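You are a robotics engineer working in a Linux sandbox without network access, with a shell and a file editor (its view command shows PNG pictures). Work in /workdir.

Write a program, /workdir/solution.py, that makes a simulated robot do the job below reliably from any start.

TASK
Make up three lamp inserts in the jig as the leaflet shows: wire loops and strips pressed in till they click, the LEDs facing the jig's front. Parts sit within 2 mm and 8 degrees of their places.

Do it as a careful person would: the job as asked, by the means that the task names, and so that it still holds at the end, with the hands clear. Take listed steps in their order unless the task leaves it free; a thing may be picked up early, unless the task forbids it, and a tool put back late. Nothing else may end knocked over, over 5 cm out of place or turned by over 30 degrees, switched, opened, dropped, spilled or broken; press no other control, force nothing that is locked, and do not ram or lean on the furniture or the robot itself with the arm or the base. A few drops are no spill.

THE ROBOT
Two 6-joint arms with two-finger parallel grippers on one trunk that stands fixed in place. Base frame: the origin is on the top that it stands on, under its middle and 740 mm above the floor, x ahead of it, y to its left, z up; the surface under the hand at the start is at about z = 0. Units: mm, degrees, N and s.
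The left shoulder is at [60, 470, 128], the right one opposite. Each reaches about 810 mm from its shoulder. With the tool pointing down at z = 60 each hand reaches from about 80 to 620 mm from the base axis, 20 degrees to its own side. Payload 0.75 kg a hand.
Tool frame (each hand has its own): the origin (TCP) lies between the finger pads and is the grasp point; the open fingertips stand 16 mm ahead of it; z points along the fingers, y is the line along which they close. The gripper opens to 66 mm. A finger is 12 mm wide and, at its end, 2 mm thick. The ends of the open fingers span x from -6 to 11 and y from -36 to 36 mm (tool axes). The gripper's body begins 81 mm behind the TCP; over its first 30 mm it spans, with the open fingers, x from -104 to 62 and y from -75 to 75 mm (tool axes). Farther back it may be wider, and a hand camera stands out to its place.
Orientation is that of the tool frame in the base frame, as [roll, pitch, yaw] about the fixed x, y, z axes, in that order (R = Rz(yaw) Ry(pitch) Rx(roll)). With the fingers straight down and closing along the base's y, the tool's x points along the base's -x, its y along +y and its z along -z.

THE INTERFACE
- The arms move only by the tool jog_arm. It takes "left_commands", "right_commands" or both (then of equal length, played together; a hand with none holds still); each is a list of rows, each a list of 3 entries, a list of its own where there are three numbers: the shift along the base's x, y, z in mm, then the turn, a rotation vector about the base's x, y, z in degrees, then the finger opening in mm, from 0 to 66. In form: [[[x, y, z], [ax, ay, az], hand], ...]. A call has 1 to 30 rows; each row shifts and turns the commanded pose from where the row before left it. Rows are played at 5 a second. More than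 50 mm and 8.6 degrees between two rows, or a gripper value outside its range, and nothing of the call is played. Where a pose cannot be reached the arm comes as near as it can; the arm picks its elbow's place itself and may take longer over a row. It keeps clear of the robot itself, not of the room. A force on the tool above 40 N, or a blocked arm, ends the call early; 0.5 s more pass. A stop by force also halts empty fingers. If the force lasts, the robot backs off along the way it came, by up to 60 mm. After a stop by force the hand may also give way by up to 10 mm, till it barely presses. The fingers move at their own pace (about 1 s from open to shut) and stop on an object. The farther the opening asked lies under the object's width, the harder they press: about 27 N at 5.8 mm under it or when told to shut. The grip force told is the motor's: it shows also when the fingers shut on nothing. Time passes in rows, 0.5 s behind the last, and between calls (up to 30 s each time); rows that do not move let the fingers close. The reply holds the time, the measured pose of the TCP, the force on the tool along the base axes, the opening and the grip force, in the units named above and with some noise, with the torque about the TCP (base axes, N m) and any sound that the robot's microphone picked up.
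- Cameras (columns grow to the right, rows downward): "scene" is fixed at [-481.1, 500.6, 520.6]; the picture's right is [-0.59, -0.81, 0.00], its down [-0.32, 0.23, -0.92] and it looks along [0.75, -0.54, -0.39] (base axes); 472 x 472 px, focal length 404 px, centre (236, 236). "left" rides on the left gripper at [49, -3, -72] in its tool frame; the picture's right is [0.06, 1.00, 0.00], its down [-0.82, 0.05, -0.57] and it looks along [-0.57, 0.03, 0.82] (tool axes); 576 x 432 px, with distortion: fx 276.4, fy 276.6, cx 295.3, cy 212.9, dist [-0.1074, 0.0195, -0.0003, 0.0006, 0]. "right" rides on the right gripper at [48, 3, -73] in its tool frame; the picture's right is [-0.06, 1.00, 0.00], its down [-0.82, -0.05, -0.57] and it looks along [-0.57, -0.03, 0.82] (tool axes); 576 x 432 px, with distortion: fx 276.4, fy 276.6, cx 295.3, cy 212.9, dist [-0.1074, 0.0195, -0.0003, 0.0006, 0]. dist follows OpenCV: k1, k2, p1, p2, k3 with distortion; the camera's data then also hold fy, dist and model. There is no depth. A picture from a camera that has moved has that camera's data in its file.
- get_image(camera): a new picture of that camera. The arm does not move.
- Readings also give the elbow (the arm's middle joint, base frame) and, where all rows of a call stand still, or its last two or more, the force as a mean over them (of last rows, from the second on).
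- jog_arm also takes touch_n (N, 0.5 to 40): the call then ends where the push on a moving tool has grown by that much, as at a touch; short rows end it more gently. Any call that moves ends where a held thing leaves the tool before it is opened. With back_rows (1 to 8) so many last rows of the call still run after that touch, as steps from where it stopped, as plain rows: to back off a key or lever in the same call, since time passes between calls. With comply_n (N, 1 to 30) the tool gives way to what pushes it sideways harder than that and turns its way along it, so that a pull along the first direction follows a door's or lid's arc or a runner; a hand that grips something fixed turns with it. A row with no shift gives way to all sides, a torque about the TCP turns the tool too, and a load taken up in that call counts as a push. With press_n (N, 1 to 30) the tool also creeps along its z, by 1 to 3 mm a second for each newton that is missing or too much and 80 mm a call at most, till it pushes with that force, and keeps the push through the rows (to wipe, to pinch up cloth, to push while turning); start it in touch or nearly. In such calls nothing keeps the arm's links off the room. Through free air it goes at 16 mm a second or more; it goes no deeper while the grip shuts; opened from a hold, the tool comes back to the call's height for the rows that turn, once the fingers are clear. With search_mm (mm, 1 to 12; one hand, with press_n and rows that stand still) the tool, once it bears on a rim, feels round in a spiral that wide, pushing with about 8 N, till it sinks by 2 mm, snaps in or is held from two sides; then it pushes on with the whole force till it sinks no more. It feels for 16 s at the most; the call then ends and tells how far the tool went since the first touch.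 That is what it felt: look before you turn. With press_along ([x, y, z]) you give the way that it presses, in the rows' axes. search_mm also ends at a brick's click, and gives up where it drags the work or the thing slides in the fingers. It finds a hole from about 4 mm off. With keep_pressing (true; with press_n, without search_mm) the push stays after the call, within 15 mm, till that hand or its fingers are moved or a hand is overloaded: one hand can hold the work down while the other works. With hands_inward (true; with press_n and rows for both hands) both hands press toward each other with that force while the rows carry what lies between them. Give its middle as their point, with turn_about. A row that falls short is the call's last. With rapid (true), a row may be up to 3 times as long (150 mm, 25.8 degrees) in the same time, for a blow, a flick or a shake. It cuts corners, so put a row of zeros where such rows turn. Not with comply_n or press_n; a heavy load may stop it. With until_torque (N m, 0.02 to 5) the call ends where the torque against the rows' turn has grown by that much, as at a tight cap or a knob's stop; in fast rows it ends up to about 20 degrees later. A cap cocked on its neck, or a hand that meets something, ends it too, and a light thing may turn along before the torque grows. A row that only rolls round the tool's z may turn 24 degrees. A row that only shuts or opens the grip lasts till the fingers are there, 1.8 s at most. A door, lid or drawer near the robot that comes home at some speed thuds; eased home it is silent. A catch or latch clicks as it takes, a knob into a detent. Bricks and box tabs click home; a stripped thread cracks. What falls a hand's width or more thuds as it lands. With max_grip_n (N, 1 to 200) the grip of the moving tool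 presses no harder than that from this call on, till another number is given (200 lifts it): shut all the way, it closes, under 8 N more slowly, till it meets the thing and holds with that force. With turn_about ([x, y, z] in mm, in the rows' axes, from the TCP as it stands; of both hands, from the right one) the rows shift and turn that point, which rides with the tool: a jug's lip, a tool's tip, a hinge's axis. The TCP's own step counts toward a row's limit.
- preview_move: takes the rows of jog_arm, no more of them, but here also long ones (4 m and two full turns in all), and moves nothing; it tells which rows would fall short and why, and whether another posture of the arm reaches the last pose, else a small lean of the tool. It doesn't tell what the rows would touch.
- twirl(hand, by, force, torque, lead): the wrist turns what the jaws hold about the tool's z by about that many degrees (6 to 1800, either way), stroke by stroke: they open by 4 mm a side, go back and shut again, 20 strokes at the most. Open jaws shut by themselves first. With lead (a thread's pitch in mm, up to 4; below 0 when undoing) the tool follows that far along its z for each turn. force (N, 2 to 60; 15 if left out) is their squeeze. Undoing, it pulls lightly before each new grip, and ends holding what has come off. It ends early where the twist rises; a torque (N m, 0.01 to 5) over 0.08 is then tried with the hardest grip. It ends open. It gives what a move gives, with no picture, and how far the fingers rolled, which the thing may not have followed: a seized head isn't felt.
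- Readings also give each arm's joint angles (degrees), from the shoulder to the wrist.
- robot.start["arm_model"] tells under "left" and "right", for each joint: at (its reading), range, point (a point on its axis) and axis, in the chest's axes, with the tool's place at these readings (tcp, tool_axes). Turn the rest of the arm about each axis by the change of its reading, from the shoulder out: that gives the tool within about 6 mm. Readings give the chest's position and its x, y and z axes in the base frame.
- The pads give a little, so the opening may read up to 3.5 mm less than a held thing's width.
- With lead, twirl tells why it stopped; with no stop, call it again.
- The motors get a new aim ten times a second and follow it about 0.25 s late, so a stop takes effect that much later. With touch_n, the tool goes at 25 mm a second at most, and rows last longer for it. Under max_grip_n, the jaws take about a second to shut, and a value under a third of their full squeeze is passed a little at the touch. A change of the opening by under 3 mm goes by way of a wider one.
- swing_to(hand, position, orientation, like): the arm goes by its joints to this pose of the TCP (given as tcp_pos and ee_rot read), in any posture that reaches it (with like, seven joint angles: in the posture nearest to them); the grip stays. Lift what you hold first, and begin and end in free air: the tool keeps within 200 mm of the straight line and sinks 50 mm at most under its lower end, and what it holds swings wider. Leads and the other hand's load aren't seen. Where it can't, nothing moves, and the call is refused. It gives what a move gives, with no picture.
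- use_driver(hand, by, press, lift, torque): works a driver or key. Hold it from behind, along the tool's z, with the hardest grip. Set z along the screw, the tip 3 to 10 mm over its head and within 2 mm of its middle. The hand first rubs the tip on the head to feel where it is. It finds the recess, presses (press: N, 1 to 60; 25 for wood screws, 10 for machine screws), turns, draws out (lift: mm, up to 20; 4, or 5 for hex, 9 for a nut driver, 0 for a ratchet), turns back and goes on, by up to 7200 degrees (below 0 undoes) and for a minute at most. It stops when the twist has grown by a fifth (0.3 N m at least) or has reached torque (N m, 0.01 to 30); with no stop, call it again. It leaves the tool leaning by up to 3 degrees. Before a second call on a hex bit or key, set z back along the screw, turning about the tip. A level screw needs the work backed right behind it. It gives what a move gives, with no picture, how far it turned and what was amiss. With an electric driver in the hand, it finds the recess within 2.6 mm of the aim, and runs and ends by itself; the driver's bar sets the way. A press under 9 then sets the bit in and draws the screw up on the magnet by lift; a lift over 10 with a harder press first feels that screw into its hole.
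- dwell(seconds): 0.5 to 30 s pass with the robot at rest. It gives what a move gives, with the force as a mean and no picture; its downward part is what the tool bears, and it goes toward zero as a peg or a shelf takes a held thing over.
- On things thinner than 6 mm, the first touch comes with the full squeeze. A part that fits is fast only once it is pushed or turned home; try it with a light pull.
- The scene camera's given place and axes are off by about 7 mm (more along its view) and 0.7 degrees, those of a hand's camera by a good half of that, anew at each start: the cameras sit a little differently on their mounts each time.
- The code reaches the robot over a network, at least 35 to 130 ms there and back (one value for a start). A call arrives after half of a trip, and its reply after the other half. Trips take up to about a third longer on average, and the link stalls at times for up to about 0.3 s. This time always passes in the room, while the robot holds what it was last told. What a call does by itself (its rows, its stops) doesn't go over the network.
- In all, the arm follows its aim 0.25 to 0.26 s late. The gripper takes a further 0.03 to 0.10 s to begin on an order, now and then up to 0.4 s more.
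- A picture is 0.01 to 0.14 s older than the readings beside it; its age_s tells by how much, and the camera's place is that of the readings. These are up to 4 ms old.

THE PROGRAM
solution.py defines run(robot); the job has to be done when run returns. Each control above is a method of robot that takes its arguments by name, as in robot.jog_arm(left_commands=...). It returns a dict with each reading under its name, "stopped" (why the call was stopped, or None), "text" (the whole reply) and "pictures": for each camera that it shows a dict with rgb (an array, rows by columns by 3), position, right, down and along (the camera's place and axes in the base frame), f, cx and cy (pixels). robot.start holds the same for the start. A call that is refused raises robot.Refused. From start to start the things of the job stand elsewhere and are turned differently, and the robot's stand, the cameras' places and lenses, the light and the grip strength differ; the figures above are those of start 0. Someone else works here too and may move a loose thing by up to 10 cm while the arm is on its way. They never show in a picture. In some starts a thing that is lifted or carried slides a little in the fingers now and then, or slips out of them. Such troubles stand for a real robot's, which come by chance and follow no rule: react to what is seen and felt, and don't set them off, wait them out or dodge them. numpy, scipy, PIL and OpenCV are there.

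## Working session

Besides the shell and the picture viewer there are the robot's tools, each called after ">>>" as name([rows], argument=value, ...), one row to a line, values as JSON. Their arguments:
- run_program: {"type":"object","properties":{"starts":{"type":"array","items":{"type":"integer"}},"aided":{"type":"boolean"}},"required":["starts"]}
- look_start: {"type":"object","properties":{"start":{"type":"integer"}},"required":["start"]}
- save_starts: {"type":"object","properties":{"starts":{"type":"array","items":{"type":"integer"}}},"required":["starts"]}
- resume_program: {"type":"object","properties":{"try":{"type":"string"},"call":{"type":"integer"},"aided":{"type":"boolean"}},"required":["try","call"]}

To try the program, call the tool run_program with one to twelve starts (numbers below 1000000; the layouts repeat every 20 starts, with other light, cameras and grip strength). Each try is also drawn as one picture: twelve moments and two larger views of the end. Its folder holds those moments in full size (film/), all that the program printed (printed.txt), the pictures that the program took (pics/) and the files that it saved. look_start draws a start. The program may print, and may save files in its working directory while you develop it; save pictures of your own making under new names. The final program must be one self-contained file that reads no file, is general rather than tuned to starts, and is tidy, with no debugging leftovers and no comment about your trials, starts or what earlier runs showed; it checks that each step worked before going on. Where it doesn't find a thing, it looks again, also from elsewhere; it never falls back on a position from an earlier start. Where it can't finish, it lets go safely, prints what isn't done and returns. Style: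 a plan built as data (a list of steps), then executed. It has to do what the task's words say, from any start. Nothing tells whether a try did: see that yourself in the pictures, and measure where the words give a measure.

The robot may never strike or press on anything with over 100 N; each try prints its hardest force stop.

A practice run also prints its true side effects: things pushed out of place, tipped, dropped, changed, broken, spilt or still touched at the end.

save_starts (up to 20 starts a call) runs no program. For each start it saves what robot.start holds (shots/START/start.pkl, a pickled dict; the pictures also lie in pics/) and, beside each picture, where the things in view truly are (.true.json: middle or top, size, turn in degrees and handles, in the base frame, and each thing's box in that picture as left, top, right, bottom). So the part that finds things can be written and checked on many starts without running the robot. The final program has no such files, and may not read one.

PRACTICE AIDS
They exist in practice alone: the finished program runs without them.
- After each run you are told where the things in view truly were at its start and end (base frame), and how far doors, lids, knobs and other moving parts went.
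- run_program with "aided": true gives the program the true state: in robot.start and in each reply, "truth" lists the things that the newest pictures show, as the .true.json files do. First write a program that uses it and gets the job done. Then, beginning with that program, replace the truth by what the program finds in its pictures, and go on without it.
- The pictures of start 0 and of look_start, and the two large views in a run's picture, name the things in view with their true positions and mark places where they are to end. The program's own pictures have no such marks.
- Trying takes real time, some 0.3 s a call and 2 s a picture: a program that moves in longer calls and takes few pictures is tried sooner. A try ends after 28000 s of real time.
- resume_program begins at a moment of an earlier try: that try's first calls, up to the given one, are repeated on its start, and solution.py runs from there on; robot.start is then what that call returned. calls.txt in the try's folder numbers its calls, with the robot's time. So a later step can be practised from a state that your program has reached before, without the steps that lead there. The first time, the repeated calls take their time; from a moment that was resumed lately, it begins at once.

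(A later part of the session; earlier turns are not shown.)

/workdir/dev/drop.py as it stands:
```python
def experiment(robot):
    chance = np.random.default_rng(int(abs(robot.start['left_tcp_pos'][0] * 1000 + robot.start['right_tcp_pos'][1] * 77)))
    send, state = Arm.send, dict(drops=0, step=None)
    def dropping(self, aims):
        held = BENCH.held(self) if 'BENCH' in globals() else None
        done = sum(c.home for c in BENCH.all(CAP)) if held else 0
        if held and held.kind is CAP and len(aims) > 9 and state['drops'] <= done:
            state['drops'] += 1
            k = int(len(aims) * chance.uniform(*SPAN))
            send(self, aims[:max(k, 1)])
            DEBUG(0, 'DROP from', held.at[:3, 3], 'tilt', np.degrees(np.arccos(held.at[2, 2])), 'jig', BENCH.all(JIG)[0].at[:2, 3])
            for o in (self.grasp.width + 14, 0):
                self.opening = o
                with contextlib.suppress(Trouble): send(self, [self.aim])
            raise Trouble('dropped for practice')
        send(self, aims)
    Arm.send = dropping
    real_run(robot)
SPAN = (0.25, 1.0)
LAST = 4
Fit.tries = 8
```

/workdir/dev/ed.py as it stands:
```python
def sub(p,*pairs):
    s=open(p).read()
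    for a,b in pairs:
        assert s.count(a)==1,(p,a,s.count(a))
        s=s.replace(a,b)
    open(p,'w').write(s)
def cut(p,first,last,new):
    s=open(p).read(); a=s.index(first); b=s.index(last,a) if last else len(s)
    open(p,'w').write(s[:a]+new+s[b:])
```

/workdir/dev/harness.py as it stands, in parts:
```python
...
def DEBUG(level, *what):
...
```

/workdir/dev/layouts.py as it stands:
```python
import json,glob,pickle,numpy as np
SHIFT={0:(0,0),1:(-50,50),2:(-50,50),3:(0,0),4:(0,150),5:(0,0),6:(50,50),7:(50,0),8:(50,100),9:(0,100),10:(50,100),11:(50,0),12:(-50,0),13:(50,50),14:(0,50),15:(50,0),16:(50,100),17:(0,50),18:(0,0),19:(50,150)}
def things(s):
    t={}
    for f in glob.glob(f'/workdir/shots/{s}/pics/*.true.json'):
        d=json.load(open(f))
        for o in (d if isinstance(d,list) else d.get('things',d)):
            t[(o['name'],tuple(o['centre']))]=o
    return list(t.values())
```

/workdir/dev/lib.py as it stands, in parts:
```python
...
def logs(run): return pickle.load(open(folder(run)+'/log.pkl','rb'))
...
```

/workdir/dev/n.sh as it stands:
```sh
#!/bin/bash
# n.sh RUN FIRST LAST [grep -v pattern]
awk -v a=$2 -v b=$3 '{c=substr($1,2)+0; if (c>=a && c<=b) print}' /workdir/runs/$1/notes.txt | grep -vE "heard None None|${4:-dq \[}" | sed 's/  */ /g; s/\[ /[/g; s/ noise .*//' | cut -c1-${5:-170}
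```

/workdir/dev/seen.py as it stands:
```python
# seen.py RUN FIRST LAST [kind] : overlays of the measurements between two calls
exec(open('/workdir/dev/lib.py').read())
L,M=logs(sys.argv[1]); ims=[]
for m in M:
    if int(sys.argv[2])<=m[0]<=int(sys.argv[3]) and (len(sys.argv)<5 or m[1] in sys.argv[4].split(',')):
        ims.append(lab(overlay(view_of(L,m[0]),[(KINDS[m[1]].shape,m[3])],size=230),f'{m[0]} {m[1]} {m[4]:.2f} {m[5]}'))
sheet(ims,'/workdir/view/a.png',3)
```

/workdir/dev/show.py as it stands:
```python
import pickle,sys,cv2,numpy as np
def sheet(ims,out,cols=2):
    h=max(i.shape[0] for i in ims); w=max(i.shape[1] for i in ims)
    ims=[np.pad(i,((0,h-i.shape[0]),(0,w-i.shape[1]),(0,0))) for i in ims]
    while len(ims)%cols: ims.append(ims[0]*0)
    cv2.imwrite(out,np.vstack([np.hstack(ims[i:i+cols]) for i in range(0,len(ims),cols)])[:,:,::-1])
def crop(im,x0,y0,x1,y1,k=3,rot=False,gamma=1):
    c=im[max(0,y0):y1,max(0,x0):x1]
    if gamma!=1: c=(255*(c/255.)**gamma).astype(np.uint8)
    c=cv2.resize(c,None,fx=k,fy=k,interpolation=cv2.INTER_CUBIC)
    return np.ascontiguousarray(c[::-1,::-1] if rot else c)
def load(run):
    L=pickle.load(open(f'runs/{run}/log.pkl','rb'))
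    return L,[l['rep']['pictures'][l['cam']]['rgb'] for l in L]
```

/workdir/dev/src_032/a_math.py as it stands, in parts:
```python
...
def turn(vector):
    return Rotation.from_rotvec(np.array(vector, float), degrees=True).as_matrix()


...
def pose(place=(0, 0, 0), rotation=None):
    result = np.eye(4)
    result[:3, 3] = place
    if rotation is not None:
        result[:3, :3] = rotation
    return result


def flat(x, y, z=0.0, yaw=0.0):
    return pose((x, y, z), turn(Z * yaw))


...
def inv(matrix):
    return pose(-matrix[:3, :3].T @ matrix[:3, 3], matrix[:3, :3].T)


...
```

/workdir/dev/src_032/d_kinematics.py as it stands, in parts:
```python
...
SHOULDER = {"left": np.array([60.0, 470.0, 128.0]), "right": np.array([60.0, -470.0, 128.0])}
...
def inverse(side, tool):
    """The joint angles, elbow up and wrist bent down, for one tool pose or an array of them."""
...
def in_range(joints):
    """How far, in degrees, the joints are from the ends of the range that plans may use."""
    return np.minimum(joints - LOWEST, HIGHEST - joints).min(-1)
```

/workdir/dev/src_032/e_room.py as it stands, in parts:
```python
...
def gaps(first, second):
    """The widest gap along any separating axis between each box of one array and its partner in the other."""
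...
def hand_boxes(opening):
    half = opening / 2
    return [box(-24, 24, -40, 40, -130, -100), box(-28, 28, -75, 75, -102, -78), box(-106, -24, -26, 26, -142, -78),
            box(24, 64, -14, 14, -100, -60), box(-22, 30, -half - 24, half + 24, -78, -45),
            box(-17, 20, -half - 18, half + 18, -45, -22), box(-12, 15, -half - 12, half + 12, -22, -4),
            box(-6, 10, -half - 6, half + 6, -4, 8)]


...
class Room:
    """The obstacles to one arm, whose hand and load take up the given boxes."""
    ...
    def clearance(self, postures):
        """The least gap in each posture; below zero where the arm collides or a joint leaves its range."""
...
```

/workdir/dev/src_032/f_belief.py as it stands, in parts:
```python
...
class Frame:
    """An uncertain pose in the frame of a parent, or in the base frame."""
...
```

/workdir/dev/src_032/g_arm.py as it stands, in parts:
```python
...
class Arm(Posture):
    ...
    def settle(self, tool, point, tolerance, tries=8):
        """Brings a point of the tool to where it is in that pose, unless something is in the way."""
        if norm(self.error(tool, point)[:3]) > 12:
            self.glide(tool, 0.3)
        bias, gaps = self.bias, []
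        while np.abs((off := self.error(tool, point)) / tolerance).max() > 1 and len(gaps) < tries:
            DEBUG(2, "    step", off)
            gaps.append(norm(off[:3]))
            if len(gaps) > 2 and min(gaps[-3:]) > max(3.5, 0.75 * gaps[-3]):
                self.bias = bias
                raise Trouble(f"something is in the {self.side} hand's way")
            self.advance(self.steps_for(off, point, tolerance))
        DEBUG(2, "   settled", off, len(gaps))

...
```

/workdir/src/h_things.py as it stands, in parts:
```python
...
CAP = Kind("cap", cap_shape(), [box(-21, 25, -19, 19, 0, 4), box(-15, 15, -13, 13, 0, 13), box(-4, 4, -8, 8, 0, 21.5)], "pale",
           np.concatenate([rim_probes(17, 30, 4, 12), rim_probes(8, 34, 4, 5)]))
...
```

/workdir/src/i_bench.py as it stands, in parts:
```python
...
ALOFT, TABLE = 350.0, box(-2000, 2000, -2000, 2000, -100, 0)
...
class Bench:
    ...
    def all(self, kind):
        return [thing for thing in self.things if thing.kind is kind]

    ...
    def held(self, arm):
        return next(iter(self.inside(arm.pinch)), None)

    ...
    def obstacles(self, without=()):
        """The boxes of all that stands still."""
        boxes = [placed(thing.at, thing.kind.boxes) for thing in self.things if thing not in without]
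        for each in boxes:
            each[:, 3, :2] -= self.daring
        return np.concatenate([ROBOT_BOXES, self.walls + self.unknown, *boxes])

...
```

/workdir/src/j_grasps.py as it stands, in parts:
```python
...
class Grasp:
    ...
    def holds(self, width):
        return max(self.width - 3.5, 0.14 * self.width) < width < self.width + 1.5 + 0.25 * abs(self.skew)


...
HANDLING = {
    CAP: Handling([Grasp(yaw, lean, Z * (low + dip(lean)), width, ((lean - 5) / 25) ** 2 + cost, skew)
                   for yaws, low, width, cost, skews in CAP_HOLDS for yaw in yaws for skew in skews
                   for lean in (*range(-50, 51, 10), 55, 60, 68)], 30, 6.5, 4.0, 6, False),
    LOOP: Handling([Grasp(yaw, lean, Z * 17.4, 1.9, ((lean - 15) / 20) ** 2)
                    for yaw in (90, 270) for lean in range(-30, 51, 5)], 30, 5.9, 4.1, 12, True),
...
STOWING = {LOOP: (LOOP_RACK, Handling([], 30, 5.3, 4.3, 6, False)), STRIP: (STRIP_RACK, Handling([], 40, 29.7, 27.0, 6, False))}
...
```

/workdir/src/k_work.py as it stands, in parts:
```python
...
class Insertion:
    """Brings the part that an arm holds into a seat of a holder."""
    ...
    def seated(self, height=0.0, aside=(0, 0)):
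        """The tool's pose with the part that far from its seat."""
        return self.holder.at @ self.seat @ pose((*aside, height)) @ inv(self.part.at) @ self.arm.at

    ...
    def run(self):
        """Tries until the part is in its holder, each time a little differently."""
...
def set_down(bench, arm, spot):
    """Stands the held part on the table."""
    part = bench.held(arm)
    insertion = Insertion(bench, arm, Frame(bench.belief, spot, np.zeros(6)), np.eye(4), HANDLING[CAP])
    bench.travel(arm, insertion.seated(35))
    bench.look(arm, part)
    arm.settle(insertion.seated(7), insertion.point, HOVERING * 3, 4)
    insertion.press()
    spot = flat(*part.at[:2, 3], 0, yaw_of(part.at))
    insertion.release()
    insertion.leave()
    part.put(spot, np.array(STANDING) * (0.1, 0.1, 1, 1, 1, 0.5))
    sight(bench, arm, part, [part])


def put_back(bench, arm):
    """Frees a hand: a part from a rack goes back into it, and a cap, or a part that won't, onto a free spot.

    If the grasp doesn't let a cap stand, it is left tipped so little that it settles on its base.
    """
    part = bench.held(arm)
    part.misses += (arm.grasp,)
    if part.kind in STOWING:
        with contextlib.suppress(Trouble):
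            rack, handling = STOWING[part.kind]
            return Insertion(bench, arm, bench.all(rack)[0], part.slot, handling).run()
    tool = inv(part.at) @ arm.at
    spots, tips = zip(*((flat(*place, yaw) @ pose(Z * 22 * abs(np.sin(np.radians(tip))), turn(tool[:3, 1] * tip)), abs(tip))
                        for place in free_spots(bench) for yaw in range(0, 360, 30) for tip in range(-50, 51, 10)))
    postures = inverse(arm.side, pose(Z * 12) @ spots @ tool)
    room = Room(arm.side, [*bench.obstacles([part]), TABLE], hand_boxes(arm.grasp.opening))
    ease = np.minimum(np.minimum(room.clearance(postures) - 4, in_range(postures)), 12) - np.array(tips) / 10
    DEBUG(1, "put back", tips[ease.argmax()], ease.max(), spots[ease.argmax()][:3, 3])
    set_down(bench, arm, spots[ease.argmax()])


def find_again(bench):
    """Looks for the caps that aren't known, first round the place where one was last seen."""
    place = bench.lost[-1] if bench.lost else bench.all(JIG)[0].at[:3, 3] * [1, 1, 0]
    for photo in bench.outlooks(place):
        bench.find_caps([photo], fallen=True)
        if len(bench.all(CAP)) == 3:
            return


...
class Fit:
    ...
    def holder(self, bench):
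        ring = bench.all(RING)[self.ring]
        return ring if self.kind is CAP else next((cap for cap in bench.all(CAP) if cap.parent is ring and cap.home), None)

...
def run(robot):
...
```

```bash
cd /workdir; dev/n.sh 034_start80 24 46 "dq \[|step \[" 200 | head -70; echo; dev/n.sh 034_start84 88 119 "dq \[|step \[" 200 | head -60
```

```text
[24] shut 5.40 24.30 [0.09 -0.49 -1.04 0.02 0.09 0.27]
[26] DROP from [257.92 -67.53 58.84] tilt 8.48 jig [265.09 -1.45]
[28] TROUBLE dropped for practice
[28] == 1 cap in the right ring wall 73
[29] vantage 280.00 62.00 3.83 40.00 180.00 12.00 [30.] [69.03 -25.8 137.79 -12.05 28.89 -162.47]
[31] see jig True 0.42 inn [-2.96 -2.26 -0.03 0.03 0.2 -0.25] prior [5.87 7.79 9.9 1.36 1.17 1.13]
[31] cap 0.80 0.83 0.83 [239.47 -39.28 29.69] [0.46 0.43 -0.78] -138.77
[31] turning over 11.25 right [0.46 0.43 -0.78] [0.64 0. 0.77] [-0.03 -0. -1. ]
[33] see cap True 0.76 inn [3.69 -2.07 3.15 1.33 1.05 -0.2 ] prior [5.99 4.98 4.56 2.39 2.29 1.61]
[36] TROUBLE something is in the right hand's way
[37] == 1 cap in the right ring wall 93
[37] turning over 11.56 left [0.46 0.41 -0.79] [0.87 -0. 0.5 ] [-0.28 -0.24 -0.93]
[40] see cap True 0.64 inn [-0.6 1.52 0.17 0.67 0.61 0.41] prior [6.88 7.57 8.89 2.13 1.61 1.88]
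[41] settled [0.33 0.57 -0.37 0.18 0.07 -0.06] 0
[42] see cap True 0.57 inn [0.14 -0.92 -0.02 0.22 0.45 -0.19] prior [1.03 0.48 0.6 0.56 0.52 0.74]
[43] settled [0.16 0.58 -0.01 0. 0.09 -0.11] 0
[44] shut 40.70 23.80 [0.49 -0.3 -0.18 0.1 -0.07 0.08]
[45] put back 50 -52.01 [128. 128. 16.85]
[45] TROUBLE the left arm has no free way
[45] == 1 cap in the right ring wall 109
[45] TROUBLE the left arm has no free way
[45] put back 50 -52.01 [128. 128. 16.85]
[45] TROUBLE the left arm has no free way
[45] == 1 cap in the right ring wall 109
[45] TROUBLE the left arm has no free way
[45] == 1 cap in the right ring wall 109
[45] TROUBLE the left arm has no free way
[45] put back 50 -52.01 [128. 128. 16.85]
[45] TROUBLE the left arm has no free way
[45] == 1 cap in the right ring wall 109
[45] TROUBLE the left arm has no free way
[45] == 1 cap in the right ring wall 109
[45] TROUBLE the left arm has no free way
[45] put back 50 -52.01 [128. 128. 16.85]
[45] TROUBLE the left arm has no free way
[45] == 2 cap in the left ring wall 110
[45] TROUBLE the left arm has no free way
[45] == 2 cap in the left ring wall 110
[45] TROUBLE the left arm has no free way
[45] put back 50 -52.01 [128. 128. 16.85]
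[45] TROUBLE the left arm has no free way
[45] == 2 cap in the left ring wall 110
[45] TROUBLE the left arm has no free way
[45] == 2 cap in the left ring wall 110
[45] TROUBLE the left arm has no free way
[45] put back 50 -52.01 [128. 128. 16.85]
[45] TROUBLE the left arm has no free way
[45] == 2 cap in the left ring wall 110
[45] TROUBLE the left arm has no free way
[45] == 2 cap in the left ring wall 110
[45] TROUBLE the left arm has no free way
[45] put back 50 -52.01 [128. 128. 16.85]
[45] TROUBLE the left arm has no free way
[45] == 2 cap in the left ring wall 111
[45] TROUBLE the left arm has no free way
[45] == 2 cap in the left ring wall 111
[45] TROUBLE the left arm has no free way
[45] put back 50 -52.01 [128. 128. 16.85]
[45] TROUBLE the left arm has no free way
[45] == 3 cap in the middle ring wall 111
[45] TROUBLE the left arm has no free way
[45] == 3 cap in the middle ring wall 111
[45] TROUBLE the left arm has no free way
[45] put back 50 -52.01 [128. 128. 16.85]
[45] TROUBLE the left arm has no free way
[45] == 3 cap in the middle ring wall 111
[45] TROUBLE the left arm has no free way
[45] == 3 cap in the middle ring wall 111
[45] TROUBLE the left arm has no free way
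[45] put back 50 -52.01 [128. 128. 16.85]

[88] shut 25.50 33.10 [-0.31 -0.6 -0.23 0.07 0.31 0.06]
[90] DROP from [392.84 472.47 408.95] tilt 54.53 jig [270.14 148.97]
[91] heard thud, thud None
[92] TROUBLE dropped for practice
[92] == 3 cap in the middle ring wall 162
[92] vantage 280.00 52.00 10.25 50.00 180.00 12.00 [25.6] [-53.77 1.41 121.47 44.74 84.85 50.5 ]
[94] see jig True 0.62 inn [0.88 -1.03 -0.42 0.1 0.64 0.66] prior [6.12 5.34 4.16 1.08 1.14 1.2 ]
[94] cap 0.37 0.15 0.04 [390.64 399.75 20.48] [-0.42 0.59 -0.69] 1.93
[94] cap 0.46 0.26 0.26 [470.3 476.93 17.87] [0.64 -0.36 -0.68] 98.71
[94] cap 0.45 0.32 0.32 [515.29 515.18 18.99] [0.59 -0.45 -0.67] -36.28
[94] vantage 280.00 82.00 5.25 20.00 180.00 12.00 [30.] [-3.36 19.36 73.5 4.13 106.72 12.15]
[96] see jig False 0.00 inn [0. 0. 0. 0. 0. 0.] prior [5.73 4.69 5.16 0.77 0.85 0.75]
[96] see jig False 0.00 inn [0. 0. 0. 0. 0. 0.] prior [6.88 5.47 5.93 0.88 0.99 0.86]
[96] vantage 280.00 65.00 0.25 50.00 180.00 25.00 [30.] [44.48 -31.53 144.73 -55.35 63.79 -80.78]
[98] see jig True 0.77 inn [-1.42 -0.79 -1.82 -0.19 0.56 -0.07] prior [11.25 7.84 9.54 1.38 1.08 1.3 ]
[98] cap 0.52 0.24 0.24 [516.52 435.04 20.6 ] [0.38 0.62 -0.69] -63.43
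[98] cap 0.61 0.36 0.36 [635.64 658.49 8.67] [-0.35 -0.01 0.94] -80.67
[98] cap 0.52 0.24 0.24 [551.07 419.19 14.54] [0.59 0.46 -0.66] -140.35
[98] cap 0.53 0.40 0.40 [593.06 403.34 18.57] [0.74 0.09 -0.67] -80.77
[98] vantage 280.00 72.00 4.75 30.00 180.00 12.00 [30.] [26.04 13.03 88.09 -22.44 98.92 -48.52]
[100] see jig False 0.00 inn [0. 0. 0. 0. 0. 0.] prior [5.89 3.99 5.6 0.79 0.72 0.67]
[100] see jig False 0.00 inn [0. 0. 0. 0. 0. 0.] prior [7.43 4.83 6.71 0.89 0.88 0.8 ]
[103] see jig True 0.68 inn [1.7 -1.19 0.62 -0.18 -0.13 -0.15] prior [11.09 11.43 6.69 1.31 1.29 1.33]
[103] cap 0.42 0.65 0.05 [239.69 120.15 9.6 ] [-0.01 -0.01 1. ] -0.92
[103] cap 0.40 0.55 0.03 [239.23 178.01 9.63] [0.06 -0. 1. ] -78.15
[103] cap 0.41 0.44 0.44 [464.03 -238.06 13.79] [-0.78 -0.13 -0.61] -46.55
[105] see jig True 0.72 inn [-0.96 -0.09 -0.75 -0.11 0.13 -0.16] prior [7.13 4.86 3.83 0.68 0.75 0.85]
[105] cap 0.66 0.41 0.41 [560.51 575.12 18.4 ] [-0.73 -0.02 -0.68] 174.18
[105] cap 0.53 0.16 0.16 [479.83 535.88 12.64] [-0.49 0.51 -0.71] -100.67
[105] cap 0.53 0.22 0.22 [511.61 552.23 11.18] [-0.02 0.77 -0.64] -178.06
[105] cap 0.54 0.28 0.28 [632.74 667.78 13.39] [-0.68 -0.1 -0.73] -120.18
[107] see jig True 0.69 inn [0.36 0.45 -0.17 0.59 -0.02 0.11] prior [4.7 4.81 3.44 0.6 0.61 0.78]
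[107] cap 0.36 0.55 -0.18 [240.72 119.94 10.12] [0.01 0.02 1. ] 58.40
[109] see jig True 0.82 inn [0.55 -0.71 -1.03 0.02 -0. -0. ] prior [3.59 2.37 2.42 0.39 0.44 0.49]
[109] cap 0.76 0.38 0.38 [575.6 478.07 14.44] [0.38 0.6 -0.71] 59.38
[109] cap 0.58 0.30 0.30 [522.29 467.59 22.12] [0.11 -0.7 -0.71] -138.07
[109] cap 0.55 0.26 0.26 [546.26 472.4 17.96] [0.26 0.67 -0.69] -20.83
[109] cap 0.60 0.71 0.71 [642.31 671.02 18.78] [0.14 -0.75 -0.65] -139.31
[109] turning over 14.17 left [0.14 -0.75 -0.65] [-0.72 0.26 0.64] [0.37 0.02 -0.93]
[111] see cap True 0.50 inn [2.15 0.74 -3.18 2.15 0.56 26.91] prior [19.51 6.68 7.98 3.34 3.53 8.17]
[111] TROUBLE the left arm can't go straight on
[111] == 3 cap in the middle ring wall 247
[111] turning over 9.67 left [0.16 -0.77 -0.62] [-0.49 0.59 0.64] [0.33 -0.01 -0.94]
[113] see cap True 0.48 inn [0.12 -0.05 -0.16 0.22 0.13 -0. ] prior [2.66 4.35 4.23 1.05 1.06 1.58]
[114] settled [0.1 0.65 0.12 -0.07 -0.23 -0. ] 0
[115] see cap True 0.42 inn [0.07 0.04 -0.03 0.19 0.12 -0.56] prior [0.43 0.69 0.91 0.67 0.63 1.02]
[117] settled [-0.22 -0.59 0.84 -0.4 -0.06 0.05] 1
[118] shut 39.90 33.10 [-0.49 0.1 -0.89 -0.09 -0.35 -0.18]
[119] put back 50 -26.15 [80. 272. 16.85]
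[119] TROUBLE the left arm has no free way
[119] == 3 cap in the middle ring wall 255
[119] TROUBLE the left arm has no free way
[119] put back 50 -26.15 [80. 272. 16.85]
[119] TROUBLE the left arm has no free way
[119] == 3 cap in the middle ring wall 255
[119] TROUBLE the left arm has no free way
[119] == 3 cap in the middle ring wall 255
[119] TROUBLE the left arm has no free way
[119] put back 50 -26.15 [80. 272. 16.85]
[119] TROUBLE the left arm has no free way
```

View /workdir/runs/034_start80/film.png

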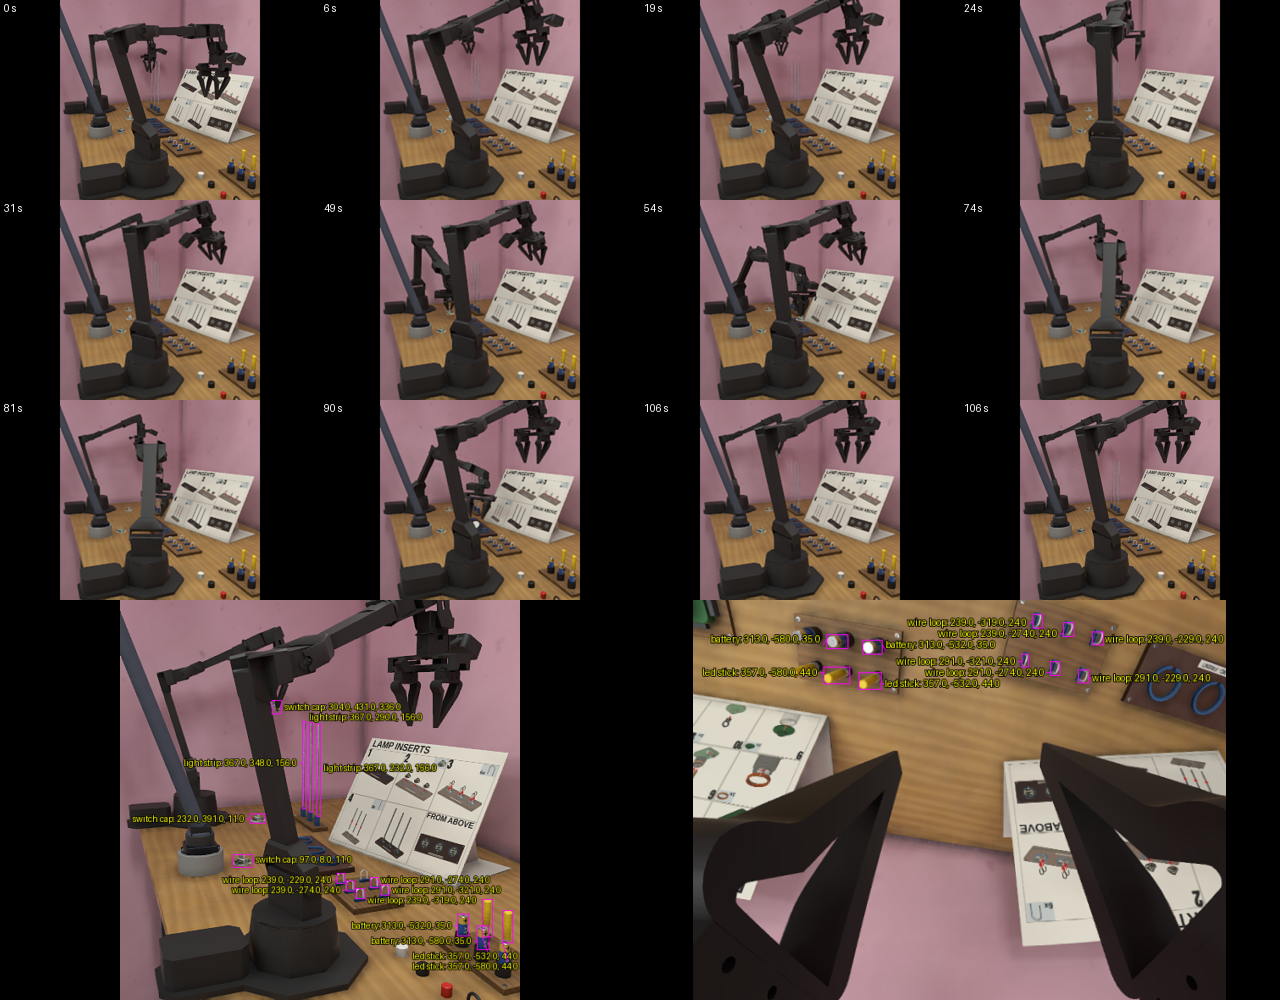

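```bash
cd /workdir; dev/n.sh 034_start80 31 37 "xxxx" 200 | head -30; python3 - <<'EOF'
exec(open('dev/lib.py').read())
L,M=logs('034_start80')
for k in range(32,38): 
    n,a,r=L[k]; print(k,n,r['right_tcp_pos'],r['right_joint angles'],r['right_ft_force'],r['right_gripper_width'])
EOF
python3 dev/seen.py 034_start80 31 42 cap
```

```text
[31] see jig True 0.42 inn [-2.96 -2.26 -0.03 0.03 0.2 -0.25] prior [5.87 7.79 9.9 1.36 1.17 1.13]
[31] cap 0.80 0.83 0.83 [239.47 -39.28 29.69] [0.46 0.43 -0.78] -138.77
[31] turning over 11.25 right [0.46 0.43 -0.78] [0.64 0. 0.77] [-0.03 -0. -1. ]
[33] see cap True 0.76 inn [3.69 -2.07 3.15 1.33 1.05 -0.2 ] prior [5.99 4.98 4.56 2.39 2.29 1.61]
[34] step [-1.41 1.58 3.86 0.3 -0.31 -0.31]
[35] dq [0. -0.47 0. 0.52 0. 0.11] got [0.02 -0.01 0. 0.5 -0.08 0.19] bias [-0.04 0.07 0.26 0.02 -0.01 0.28]
[35] step [0.25 0.51 3.77 0.05 -0.69 0.04]
[36] dq [0. -0.45 0. 0. 0. -0.02] got [-0.01 -0.02 -0.01 0.01 -0.02 0.32] bias [-0.04 -0.06 0.26 0.02 -0.01 0.06]
[36] step [0.17 0.37 3.58 0.01 -0.68 0.37]
[36] TROUBLE something is in the right hand's way
[37] == 1 cap in the right ring wall 93
[37] turning over 11.56 left [0.46 0.41 -0.79] [0.87 -0. 0.5 ] [-0.28 -0.24 -0.93]
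32 jog_arm [239.2, -23.8, 82.9] [66.1, 25.9, 0.0, 81.5, 5.1, 69.8, 22.8] [-3.1, -6.8, -1.1] 56.2Traceback (most recent call last):
  File "<stdin>", line 4, in <module>
KeyError: 'right_tcp_pos'
```

View /workdir/view/a.png

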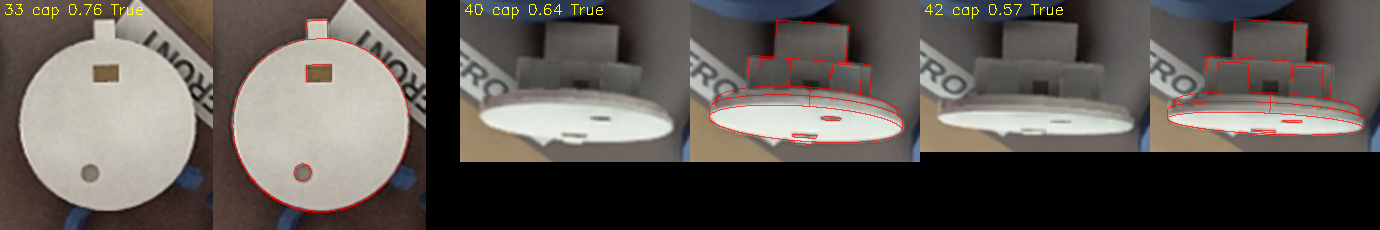

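```bash
cd /workdir; cat > /tmp/e2.py <<'EOF'
exec(open('/workdir/dev/ed.py').read())
sub('src/g_arm.py',('if len(gaps) > 2 and min(gaps[-3:]) > max(3.5, 0.75 * gaps[-3]):','if len(gaps) > 3 and min(gaps[-4:]) > max(3.5, 0.75 * gaps[-4]):'))
sub('src/k_work.py',
 ('self.holder.at @ self.seat @ pose((*aside, height)) @ inv(self.part.at)','self.holder.at @ pose((*aside, height)) @ self.seat @ inv(self.part.at)'),
 ('''    """Stands the held part on the table."""''','''    """Leaves the held part on the table in a pose, and looks where it has come to stand."""'''),
 ('Insertion(bench, arm, Frame(bench.belief, spot, np.zeros(6)), np.eye(4), HANDLING[CAP])','Insertion(bench, arm, Frame(bench.belief, pose(spot[:3, 3]), np.zeros(6)), pose(rotation=spot[:3, :3]), HANDLING[CAP])'))
cut('src/k_work.py','def put_back','def find_again','''def put_back(bench, arm):
    """Frees a hand: a part from a rack goes back into it, and a cap, or a part that won't, onto a free spot."""
    part = bench.held(arm)
    part.misses += (arm.grasp,)
    if part.kind in STOWING:
        with contextlib.suppress(Trouble):
            rack, handling = STOWING[part.kind]
            return Insertion(bench, arm, bench.all(rack)[0], part.slot, handling).run()
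    set_down(bench, arm, choose_spot(bench, arm))


''')
s=open('src/j_grasps.py').read()
s+='''

def choose_spot(bench, arm):
    """A pose on a free spot in which an arm can leave what it holds.

    If the grasp doesn't let a cap stand, it is tipped so little that it settles on its base; or else it is left on its tower,
    with its top toward the arm, which suits the next grasp.
    """
    part = bench.held(arm)
    tool, tips = inv(part.at) @ arm.at, (*range(-60, 61, 10), 135, -135)
    tilts = [turn(tool[:3, 1] * tip) for tip in tips]
    spots = np.array([flat(*place, yaw) @ pose(-Z * (part.kind.shape.corners @ tilt[2]).min(), tilt)
                      for place in free_spots(bench) for yaw in range(0, 360, 30) for tilt in tilts])
    postures = inverse(arm.side, np.array([spots, pose(Z * 35) @ spots]) @ tool)
    gap = Room(arm.side, [*bench.obstacles([part]), TABLE], hand_boxes(arm.grasp.opening)).clearance(postures).reshape(2, -1).min(0)
    outward = (spots[:, :2, 2] * (spots[:, :2, 3] - SHOULDER[arm.side][:2])).sum(1) / 100
    cost = np.where(spots[:, 2, 2] > 0, 10 * (1 - spots[:, 2, 2]), 12 + outward) - np.minimum(gap, 12) / 2
    DEBUG(1, "spot", np.degrees(np.arccos(spots[np.where(gap > 2, cost, 99 - gap).argmin()][2, 2])), gap[np.where(gap > 2, cost, 99 - gap).argmin()])
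    return spots[np.where(gap > 2, cost - np.minimum(in_range(postures).min(0), 12) / 4, 99 - gap).argmin()]
'''
open('src/j_grasps.py','w').write(s)
EOF
python3 /tmp/e2.py; dev/exp.sh drop.py 0
```

```text
(no output)
```

>>> run_program(starts=[80,84,89,91])

```text
start 80: the program ran to its end; ended at 328 s after 189 calls; force stops 0; side effects: none; picture: runs/035_start80/film.png
truly, at the start (base frame, mm): switch cap middle [193.0, 202.0, 11.0], turned -19.0 degrees; switch cap middle [97.0, 8.0, 11.0], turned 22.0 degrees; switch cap middle [232.0, 391.0, 11.0], turned -173.0 degrees; wire loop middle [239.0, -229.0, 24.0], turned -90.0 degrees; wire loop middle [239.0, -274.0, 24.0], turned -90.0 degrees; light strip middle [367.0, 348.0, 156.0], turned 180.0 degrees; wire loop middle [239.0, -319.0, 24.0], turned -90.0 degrees; wire loop middle [291.0, -229.0, 24.0], turned -90.0 degrees; light strip middle [367.0, 290.0, 156.0], turned -180.0 degrees; wire loop middle [291.0, -274.0, 24.0], turned -90.0 degrees; wire loop middle [291.0, -321.0, 24.0], turned -90.0 degrees; light strip middle [367.0, 232.0, 156.0], turned -180.0 degrees; led stick middle [357.0, -532.0, 44.0], turned -90.0 degrees; battery middle [313.0, -532.0, 35.0], turned -90.0 degrees; led stick middle [357.0, -580.0, 44.0], turned -90.0 degrees; battery middle [313.0, -580.0, 35.0], turned -90.0 degrees
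truly, at the end (base frame, mm): switch cap middle [266.0, -90.0, 23.0], turned -179.0 degrees; switch cap middle [267.0, 0.0, 23.0], turned 180.0 degrees; switch cap middle [267.0, 90.0, 23.0], turned 180.0 degrees; wire loop middle [239.0, -229.0, 24.0], turned -90.0 degrees; wire loop middle [239.0, -274.0, 24.0], turned -90.0 degrees; light strip middle [367.0, 348.0, 156.0], turned 180.0 degrees; wire loop middle [239.0, -319.0, 24.0], turned -90.0 degrees; wire loop middle [291.0, -229.0, 24.0], turned -90.0 degrees; light strip middle [367.0, 290.0, 156.0], turned -180.0 degrees; wire loop middle [291.0, -274.0, 24.0], turned -90.0 degrees; wire loop middle [291.0, -321.0, 24.0], turned -90.0 degrees; insert leaflet middle [498.0, -73.0, 133.0], turned -74.0 degrees; led stick middle [357.0, -532.0, 44.0], turned -90.0 degrees; battery middle [313.0, -532.0, 35.0], turned -90.0 degrees; led stick middle [357.0, -580.0, 44.0], turned -90.0 degrees; battery middle [313.0, -580.0, 35.0], turned -90.0 degrees
[28] DROP from [ 270.55 -117.8    54.68] tilt 3.02 jig [264.49  -0.54]
cap in the right ring: dropped for practice
[65] DROP from [259.87 128.98  40.41] tilt 2.07 jig [263.86  -1.19]
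cap in the left ring: dropped for practice
[107] DROP from [199.97  23.86  56.1 ] tilt 30.72 jig [263.62  -1.29]
cap in the middle ring: dropped for practice
cap in the middle ring: the cap isn't seen where it was
cap in the middle ring: the cap isn't seen where it was
calls 189 pics 43 wall 414 cpu 45

start 84: the program ran to its end; ended at 199 s after 135 calls; force stops 0; side effects: none; picture: runs/035_start84/film.png
truly, at the start (base frame, mm): switch cap middle [346.0, 219.0, 11.0], turned 146.0 degrees; switch cap middle [241.0, 549.0, 11.0], turned 97.0 degrees; switch cap middle [140.0, 122.0, 11.0], turned -55.0 degrees; wire loop middle [239.0, -79.0, 24.0], turned -90.0 degrees; wire loop middle [239.0, -124.0, 24.0], turned -90.0 degrees; light strip middle [367.0, 498.0, 156.0], turned 180.0 degrees; wire loop middle [239.0, -169.0, 24.0], turned -90.0 degrees; wire loop middle [291.0, -79.0, 24.0], turned -90.0 degrees; light strip middle [367.0, 440.0, 156.0], turned 180.0 degrees; wire loop middle [291.0, -124.0, 24.0], turned -90.0 degrees; wire loop middle [291.0, -171.0, 24.0], turned -90.0 degrees; light strip middle [367.0, 382.0, 156.0], turned 180.0 degrees; insert leaflet middle [518.0, 5.0, 133.0], turned -98.0 degrees; led stick middle [357.0, -382.0, 44.0], turned -90.0 degrees; battery middle [313.0, -382.0, 35.0], turned -90.0 degrees; white knob middle [220.0, -360.0, 8.0], turned -90.0 degrees
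truly, at the end (base frame, mm): switch cap middle [267.0, 150.0, 23.0], turned -179.0 degrees; switch cap middle [267.0, 240.0, 23.0], turned -179.0 degrees; switch cap middle [267.0, 60.0, 23.0], turned -179.0 degrees; wire loop middle [239.0, -79.0, 24.0], turned -90.0 degrees; wire loop middle [239.0, -124.0, 24.0], turned -90.0 degrees; light strip middle [367.0, 498.0, 156.0], turned 180.0 degrees; wire loop middle [239.0, -169.0, 24.0], turned -90.0 degrees; wire loop middle [291.0, -79.0, 24.0], turned -90.0 degrees; light strip middle [367.0, 440.0, 156.0], turned 180.0 degrees; wire loop middle [291.0, -124.0, 24.0], turned -90.0 degrees; wire loop middle [291.0, -171.0, 24.0], turned -90.0 degrees; light strip middle [367.0, 382.0, 156.0], turned 180.0 degrees; insert leaflet middle [518.0, 5.0, 133.0], turned -98.0 degrees; led stick middle [357.0, -382.0, 44.0], turned -90.0 degrees; led stick middle [357.0, -430.0, 44.0], turned -90.0 degrees; battery middle [313.0, -382.0, 35.0], turned -90.0 degrees
[26] DROP from [169.58 100.    46.89] tilt 3.34 jig [271.31 148.67]
cap in the right ring: dropped for practice
[66] DROP from [260.81 444.73  99.07] tilt 6.67 jig [270.69 148.81]
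cap in the left ring: dropped for practice
calls 135 pics 30 wall 273 cpu 25

start 89: the program ran to its end; ended at 239 s after 141 calls; force stops 0; side effects: none; picture: runs/035_start89/film.png
truly, at the start (base frame, mm): switch cap middle [148.0, 154.0, 11.0], turned 15.0 degrees; switch cap middle [468.0, 431.0, 11.0], turned -90.0 degrees; switch cap middle [190.0, 415.0, 11.0], turned 179.0 degrees; wire loop middle [239.0, -174.0, 24.0], turned -90.0 degrees; light strip middle [367.0, 448.0, 156.0], turned 180.0 degrees; wire loop middle [291.0, -129.0, 24.0], turned -90.0 degrees; light strip middle [367.0, 390.0, 156.0], turned 180.0 degrees; wire loop middle [291.0, -174.0, 24.0], turned -90.0 degrees; wire loop middle [291.0, -221.0, 24.0], turned -90.0 degrees; light strip middle [367.0, 332.0, 156.0], turned 180.0 degrees; insert leaflet middle [546.0, 138.0, 133.0], turned -90.0 degrees; led stick middle [357.0, -432.0, 44.0], turned -90.0 degrees; battery middle [313.0, -432.0, 35.0], turned -90.0 degrees; led stick middle [357.0, -480.0, 44.0], turned -90.0 degrees; battery middle [313.0, -480.0, 35.0], turned -90.0 degrees; led stick middle [357.0, -528.0, 44.0], turned -90.0 degrees
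truly, at the end (base frame, mm): switch cap middle [267.0, 10.0, 23.0], turned -180.0 degrees; switch cap middle [266.0, 190.0, 23.0], turned 180.0 degrees; switch cap middle [266.0, 99.0, 23.0], turned 180.0 degrees; wire loop middle [239.0, -129.0, 24.0], turned -90.0 degrees; wire loop middle [239.0, -174.0, 24.0], turned -90.0 degrees; light strip middle [367.0, 448.0, 156.0], turned 180.0 degrees; wire loop middle [239.0, -219.0, 24.0], turned -90.0 degrees; wire loop middle [291.0, -129.0, 24.0], turned -90.0 degrees; light strip middle [367.0, 390.0, 156.0], turned 180.0 degrees; wire loop middle [291.0, -174.0, 24.0], turned -90.0 degrees; wire loop middle [291.0, -221.0, 24.0], turned -90.0 degrees; light strip middle [367.0, 332.0, 156.0], turned 180.0 degrees; insert leaflet middle [546.0, 138.0, 133.0], turned -90.0 degrees; led stick middle [357.0, -432.0, 44.0], turned -90.0 degrees; battery middle [313.0, -432.0, 35.0], turned -90.0 degrees; led stick middle [357.0, -480.0, 44.0], turned -90.0 degrees
[28] DROP from [198.74 103.21  49.97] tilt 2.79 jig [270.51 103.66]
cap in the right ring: dropped for practice
[68] DROP from [506.47 225.09 227.16] tilt 48.64 jig [270.58 103.7 ]
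cap in the left ring: dropped for practice
[110] DROP from [279.26 199.08  78.92] tilt 6.46 jig [270.55 103.68]
cap in the middle ring: dropped for practice
calls 141 pics 33 wall 319 cpu 45

start 91: the program ran to its end; ended at 226 s after 147 calls; force stops 0; side effects: none; picture: runs/035_start91/film.png
truly, at the start (base frame, mm): switch cap middle [564.0, 252.0, 11.0], turned 65.0 degrees; switch cap middle [415.0, 70.0, 11.0], turned 17.0 degrees; switch cap middle [183.0, -50.0, 11.0], turned 122.0 degrees; wire loop middle [289.0, -229.0, 24.0], turned -90.0 degrees; wire loop middle [289.0, -274.0, 24.0], turned -90.0 degrees; light strip middle [417.0, 348.0, 156.0], turned 180.0 degrees; wire loop middle [289.0, -319.0, 24.0], turned -90.0 degrees; wire loop middle [341.0, -229.0, 24.0], turned -90.0 degrees; light strip middle [417.0, 290.0, 156.0], turned 180.0 degrees; wire loop middle [341.0, -274.0, 24.0], turned -90.0 degrees; wire loop middle [341.0, -321.0, 24.0], turned -90.0 degrees; light strip middle [414.0, 232.0, 156.0], turned 180.0 degrees; insert leaflet middle [585.0, -99.0, 133.0], turned -86.0 degrees; led stick middle [407.0, -532.0, 44.0], turned -90.0 degrees; battery middle [363.0, -532.0, 35.0], turned -90.0 degrees; white knob middle [270.0, -510.0, 8.0], turned -90.0 degrees
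truly, at the end (base frame, mm): switch cap middle [316.0, 0.0, 23.0], turned -180.0 degrees; switch cap middle [316.0, 90.0, 23.0], turned -180.0 degrees; switch cap middle [317.0, -90.0, 23.0], turned -180.0 degrees; wire loop middle [289.0, -229.0, 24.0], turned -90.0 degrees; wire loop middle [289.0, -274.0, 24.0], turned -90.0 degrees; light strip middle [417.0, 348.0, 156.0], turned 180.0 degrees; wire loop middle [289.0, -319.0, 24.0], turned -90.0 degrees; wire loop middle [341.0, -229.0, 24.0], turned -90.0 degrees; light strip middle [417.0, 290.0, 156.0], turned 180.0 degrees; wire loop middle [341.0, -274.0, 24.0], turned -90.0 degrees; wire loop middle [341.0, -321.0, 24.0], turned -90.0 degrees; light strip middle [414.0, 232.0, 156.0], turned 180.0 degrees; insert leaflet middle [585.0, -99.0, 133.0], turned -86.0 degrees; led stick middle [407.0, -532.0, 44.0], turned -90.0 degrees; battery middle [363.0, -532.0, 35.0], turned -90.0 degrees; white knob middle [270.0, -510.0, 8.0], turned -90.0 degrees
[32] DROP from [273.5  -87.88  47.7 ] tilt 3.95 jig [315.82   3.04]
cap in the right ring: dropped for practice
[71] DROP from [372.71  54.46  84.15] tilt 11.35 jig [315.49   2.81]
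cap in the left ring: dropped for practice
[109] DROP from [429.61  51.08 171.9 ] tilt 4.59 jig [315.43   2.75]
cap in the middle ring: dropped for practice
calls 147 pics 31 wall 304 cpu 30
```

```bash
cd /workdir; for s in 80 84 89 91; do echo $s; grep -E "turning|spot|\] cap |DROP|TROUBLE" runs/035_start$s/notes.txt | awk '{c=substr($1,2)+0; if (c>20) print}' | sed 's/  */ /g' | cut -c1-130; done; dev/n.sh 035_start80 110 160 "dq \[|step \[|settled|vantage" 150 | head -60
```

```text
80
[28] DROP from [ 270.55 -117.8 54.68] tilt 3.02 jig [264.49 -0.54]
[30] TROUBLE dropped for practice
[33] cap 0.77 0.71 0.70 [ 280.34 -193.32 9.54] [0.02 0.4 0.92] -149.60
[65] DROP from [259.87 128.98 40.41] tilt 2.07 jig [263.86 -1.19]
[67] TROUBLE dropped for practice
[70] cap 0.76 0.75 0.75 [261.99 158.89 7.02] [ 0. -0. 1.] 180.00
[107] DROP from [199.97 23.86 56.1 ] tilt 30.72 jig [263.62 -1.29]
[109] TROUBLE dropped for practice
[112] cap 0.92 0.76 0.76 [170.8 27.29 19.43] [-0.54 0.54 -0.64] 44.70
[112] turning over 14.39 right [-0.54 0.54 -0.64] [0.38 0.66 0.64] [ 0.22 0.31 -0.93]
[122] spot 135.00 18.00
[133] TROUBLE the cap isn't seen where it was
[136] cap 0.50 0.71 0.71 [129.66 86.98 16.91] [ 0.07 -0.79 -0.61] -20.28
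[136] turning over 5.63 left [ 0.07 -0.79 -0.61] [-0.63 -0.75 0.17] [-0.08 0.46 -0.88]
[138] TROUBLE the cap isn't seen where it was
[140] cap 0.67 0.82 0.82 [128.65 85.37 15.34] [ 0.07 -0.8 -0.6 ] 163.35
[140] turning over 6.88 left [ 0.07 -0.8 -0.6 ] [0.47 0.81 0.34] [ 0.03 0.29 -0.96]
[147] spot 60.00 15.98
84
[26] DROP from [169.58 100. 46.89] tilt 3.34 jig [271.31 148.67]
[28] TROUBLE dropped for practice
[31] cap 0.82 0.78 0.78 [169.88 99.29 5.04] [-0. 0. 1.] 6.25
[66] DROP from [260.81 444.73 99.07] tilt 6.67 jig [270.69 148.81]
[68] TROUBLE dropped for practice
[70] cap 0.80 0.74 0.74 [263.27 443.33 6.05] [-0.02 -0. 1. ] 157.89
89
[28] DROP from [198.74 103.21 49.97] tilt 2.79 jig [270.51 103.66]
[30] TROUBLE dropped for practice
[33] cap 0.71 0.81 0.81 [188.11 102.35 5.21] [0.05 0.01 1. ] 88.79
[68] DROP from [506.47 225.09 227.16] tilt 48.64 jig [270.58 103.7 ]
[70] TROUBLE dropped for practice
[72] cap 0.47 0.82 0.82 [410.24 222.57 6.01] [ 0.03 -0.04 1. ] -178.04
[110] DROP from [279.26 199.08 78.92] tilt 6.46 jig [270.55 103.68]
[112] TROUBLE dropped for practice
[116] cap 0.46 0.76 0.51 [235.72 131.96 19.26] [ 0.77 -0. -0.64] -119.66
[116] cap 0.45 0.80 0.48 [231.34 84.22 22.27] [ 0.72 -0.04 -0.69] -4.25
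[116] cap 0.40 0.51 0.51 [ 0.17 -50.18 22.07] [ 0.57 -0.35 -0.74] -120.27
[118] cap 0.62 0.83 0.79 [294.84 198.87 16.92] [ 0.47 -0.01 0.88] -178.92
91
[32] DROP from [273.5 -87.88 47.7 ] tilt 3.95 jig [315.82 3.04]
[34] TROUBLE dropped for practice
[37] cap 0.84 0.84 0.84 [258.21 -92.08 9.23] [-0.42 -0.01 0.91] -77.14
[71] DROP from [372.71 54.46 84.15] tilt 11.35 jig [315.49 2.81]
[73] TROUBLE dropped for practice
[75] cap 0.79 0.76 0.75 [374.65 51.86 8.5 ] [ 0.32 -0. 0.95] 120.05
[109] DROP from [429.61 51.08 171.9 ] tilt 4.59 jig [315.43 2.75]
[111] TROUBLE dropped for practice
[113] cap 0.93 0.81 0.81 [428.37 57.86 5.4 ] [ 0. -0.01 1. ] 170.57
[112] see jig True 0.83 inn [-0.8 -1.07 -0. 0. -0.24 -0.3 ] prior [7.93 8.52 6.08 1.36 1.06 1.3 ]
[112] cap 0.92 0.76 0.76 [170.8 27.29 19.43] [-0.54 0.54 -0.64] 44.70
[112] turning over 14.39 right [-0.54 0.54 -0.64] [0.38 0.66 0.64] [0.22 0.31 -0.93]
[115] see cap True 0.54 inn [1.57 -0.09 0.29 1.62 -0.39 -1.71] prior [6.49 8.68 6.17 2.1 1.92 2.57]
[117] see cap True 0.65 inn [-0.48 -0.19 -0.1 1.93 -1.15 -0.86] prior [0.74 1.08 0.66 0.61 0.59 0.98]
[121] shut 40.30 23.80 [-0.31 -0.41 0.36 0.3 -0.31 0.44]
[122] spot 135.00 18.00
[124] see cap True 0.52 inn [0.15 0.07 0.27 0.84 -1.21 0.71] prior [0.38 0.6 0.67 1.34 0.92 0.61]
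[125] press 0 [1.08 -0.28 -6.11 0.03 0.04 -0.25] False [-1.1, 2.3, 3.2]
[126] press 0 [0.06 -0.52 -2.16 0.15 0.24 -0.2 ] False [-0.4, -3.3, 1.1]
[127] press 0 [0.06 -0.91 -1.74 0.06 0.24 -0.46] False [-0.2, -4.3, 7.3]
[128] press 3 [-0.09 -1.92 -1.63 -0.19 0.2 -0.4 ] False [1.8, 6.1, 9.6]
[129] press 6 [-0.12 -1.92 -1.55 -0.17 0.26 -0.43] False [-0.7, -1.2, 8.5]
[130] eased [-0.13 -1.87 -1.76 -0.14 0.3 -0.77] False [0.7, 4.1, 2.4]
[133] see cap False 0.14 inn [-2.33 5.58 -12.06 1.63 0.59 4.99] prior [4.91 5. 4.7 0.99 0.92 3.26]
[133] see cap False 0.12 inn [0.54 -1.6 -1.99 -1.19 -2.7 1.29] prior [5.69 5.67 5.48 3.2 3.16 6.84]
[133] TROUBLE the cap isn't seen where it was
[133] == 3 cap in the middle ring wall 301
[136] see jig True 0.77 inn [-0.24 -0.67 1.87 -0.6 0.64 0.19] prior [9.17 9.64 7.25 1.52 1.25 1.52]
[136] cap 0.50 0.71 0.71 [129.66 86.98 16.91] [0.07 -0.79 -0.61] -20.28
[136] turning over 5.63 left [0.07 -0.79 -0.61] [-0.63 -0.75 0.17] [-0.08 0.46 -0.88]
[138] see cap False 0.46 inn [-24.08 -0.39 -0.01 -0.97 -0.03 -0.4 ] prior [5.02 4.06 3.44 1.43 1.44 3.06]
[138] see cap False 0.30 inn [0.91 -0.11 -0.52 -0.43 0.36 -2.25] prior [5.56 4.69 4.19 3.36 3.36 6.75]
[138] TROUBLE the cap isn't seen where it was
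[138] == 3 cap in the middle ring wall 326
[140] see jig True 0.80 inn [0.39 1.84 -0.77 0.51 0.45 0.04] prior [7.45 7.75 6.73 1.3 1.13 1.27]
[140] cap 0.67 0.82 0.82 [128.65 85.37 15.34] [0.07 -0.8 -0.6 ] 163.35
[140] turning over 6.88 left [0.07 -0.8 -0.6 ] [0.47 0.81 0.34] [0.03 0.29 -0.96]
[142] see cap True 0.70 inn [-1.66 -0.48 -2.25 0.52 -0.53 2.64] prior [3.73 2.81 3.13 1.37 1.29 1.47]
[144] see cap True 0.72 inn [-0.32 -0.12 -0.62 0.42 -0.18 0.42] prior [0.56 0.72 0.67 0.54 0.53 0.62]
[146] shut 40.30 23.40 [-0.27 0.03 -0.46 -0.05 0.03 -0.22]
[147] spot 60.00 15.98
[149] see cap True 0.59 inn [-0.07 0.35 0.42 -0.08 -0.66 0. ] prior [0.38 0.6 0.67 1.34 0.92 0.61]
[150] press 0 [-0.54 0.61 -7.82 0.28 0.35 -0.42] False [2.5, 1.2, 4.1]
[151] press 0 [-0.41 0.26 -5.29 0.04 0.19 -0.39] False [-1.7, 0.2, 3.2]
[152] press 0 [-1.36 0.25 -3.34 -0.02 0.26 -0.6 ] False [-0.1, -0.7, 1.9]
[153] press 0 [-2.16 -0.26 -1.04 -0.18 0.21 -0.88] False [-0.1, 1.0, 3.8]
[154] press 0 [-1.48 -0.17 -0.03 -0.19 0.4 -0.45] False [-0.8, 0.1, 3.1]
[155] press 0 [-1.14 -0.54 1.17 -0.42 0.26 -0.35] False [1.2, 1.2, 0.8]
[156] press 0 [-1.63 -0.1 1.48 -0.33 0.14 -0.64] False [-2.7, 1.4, 3.9]
[157] press 3 [-1.44 -0.12 1.67 -0.43 0.33 -0.29] False [-2.4, 1.4, 8.6]
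[158] eased [-1.65 -0.03 1.57 -0.51 0.71 0.2 ] False [-0.4, -0.5, 4.3]
```

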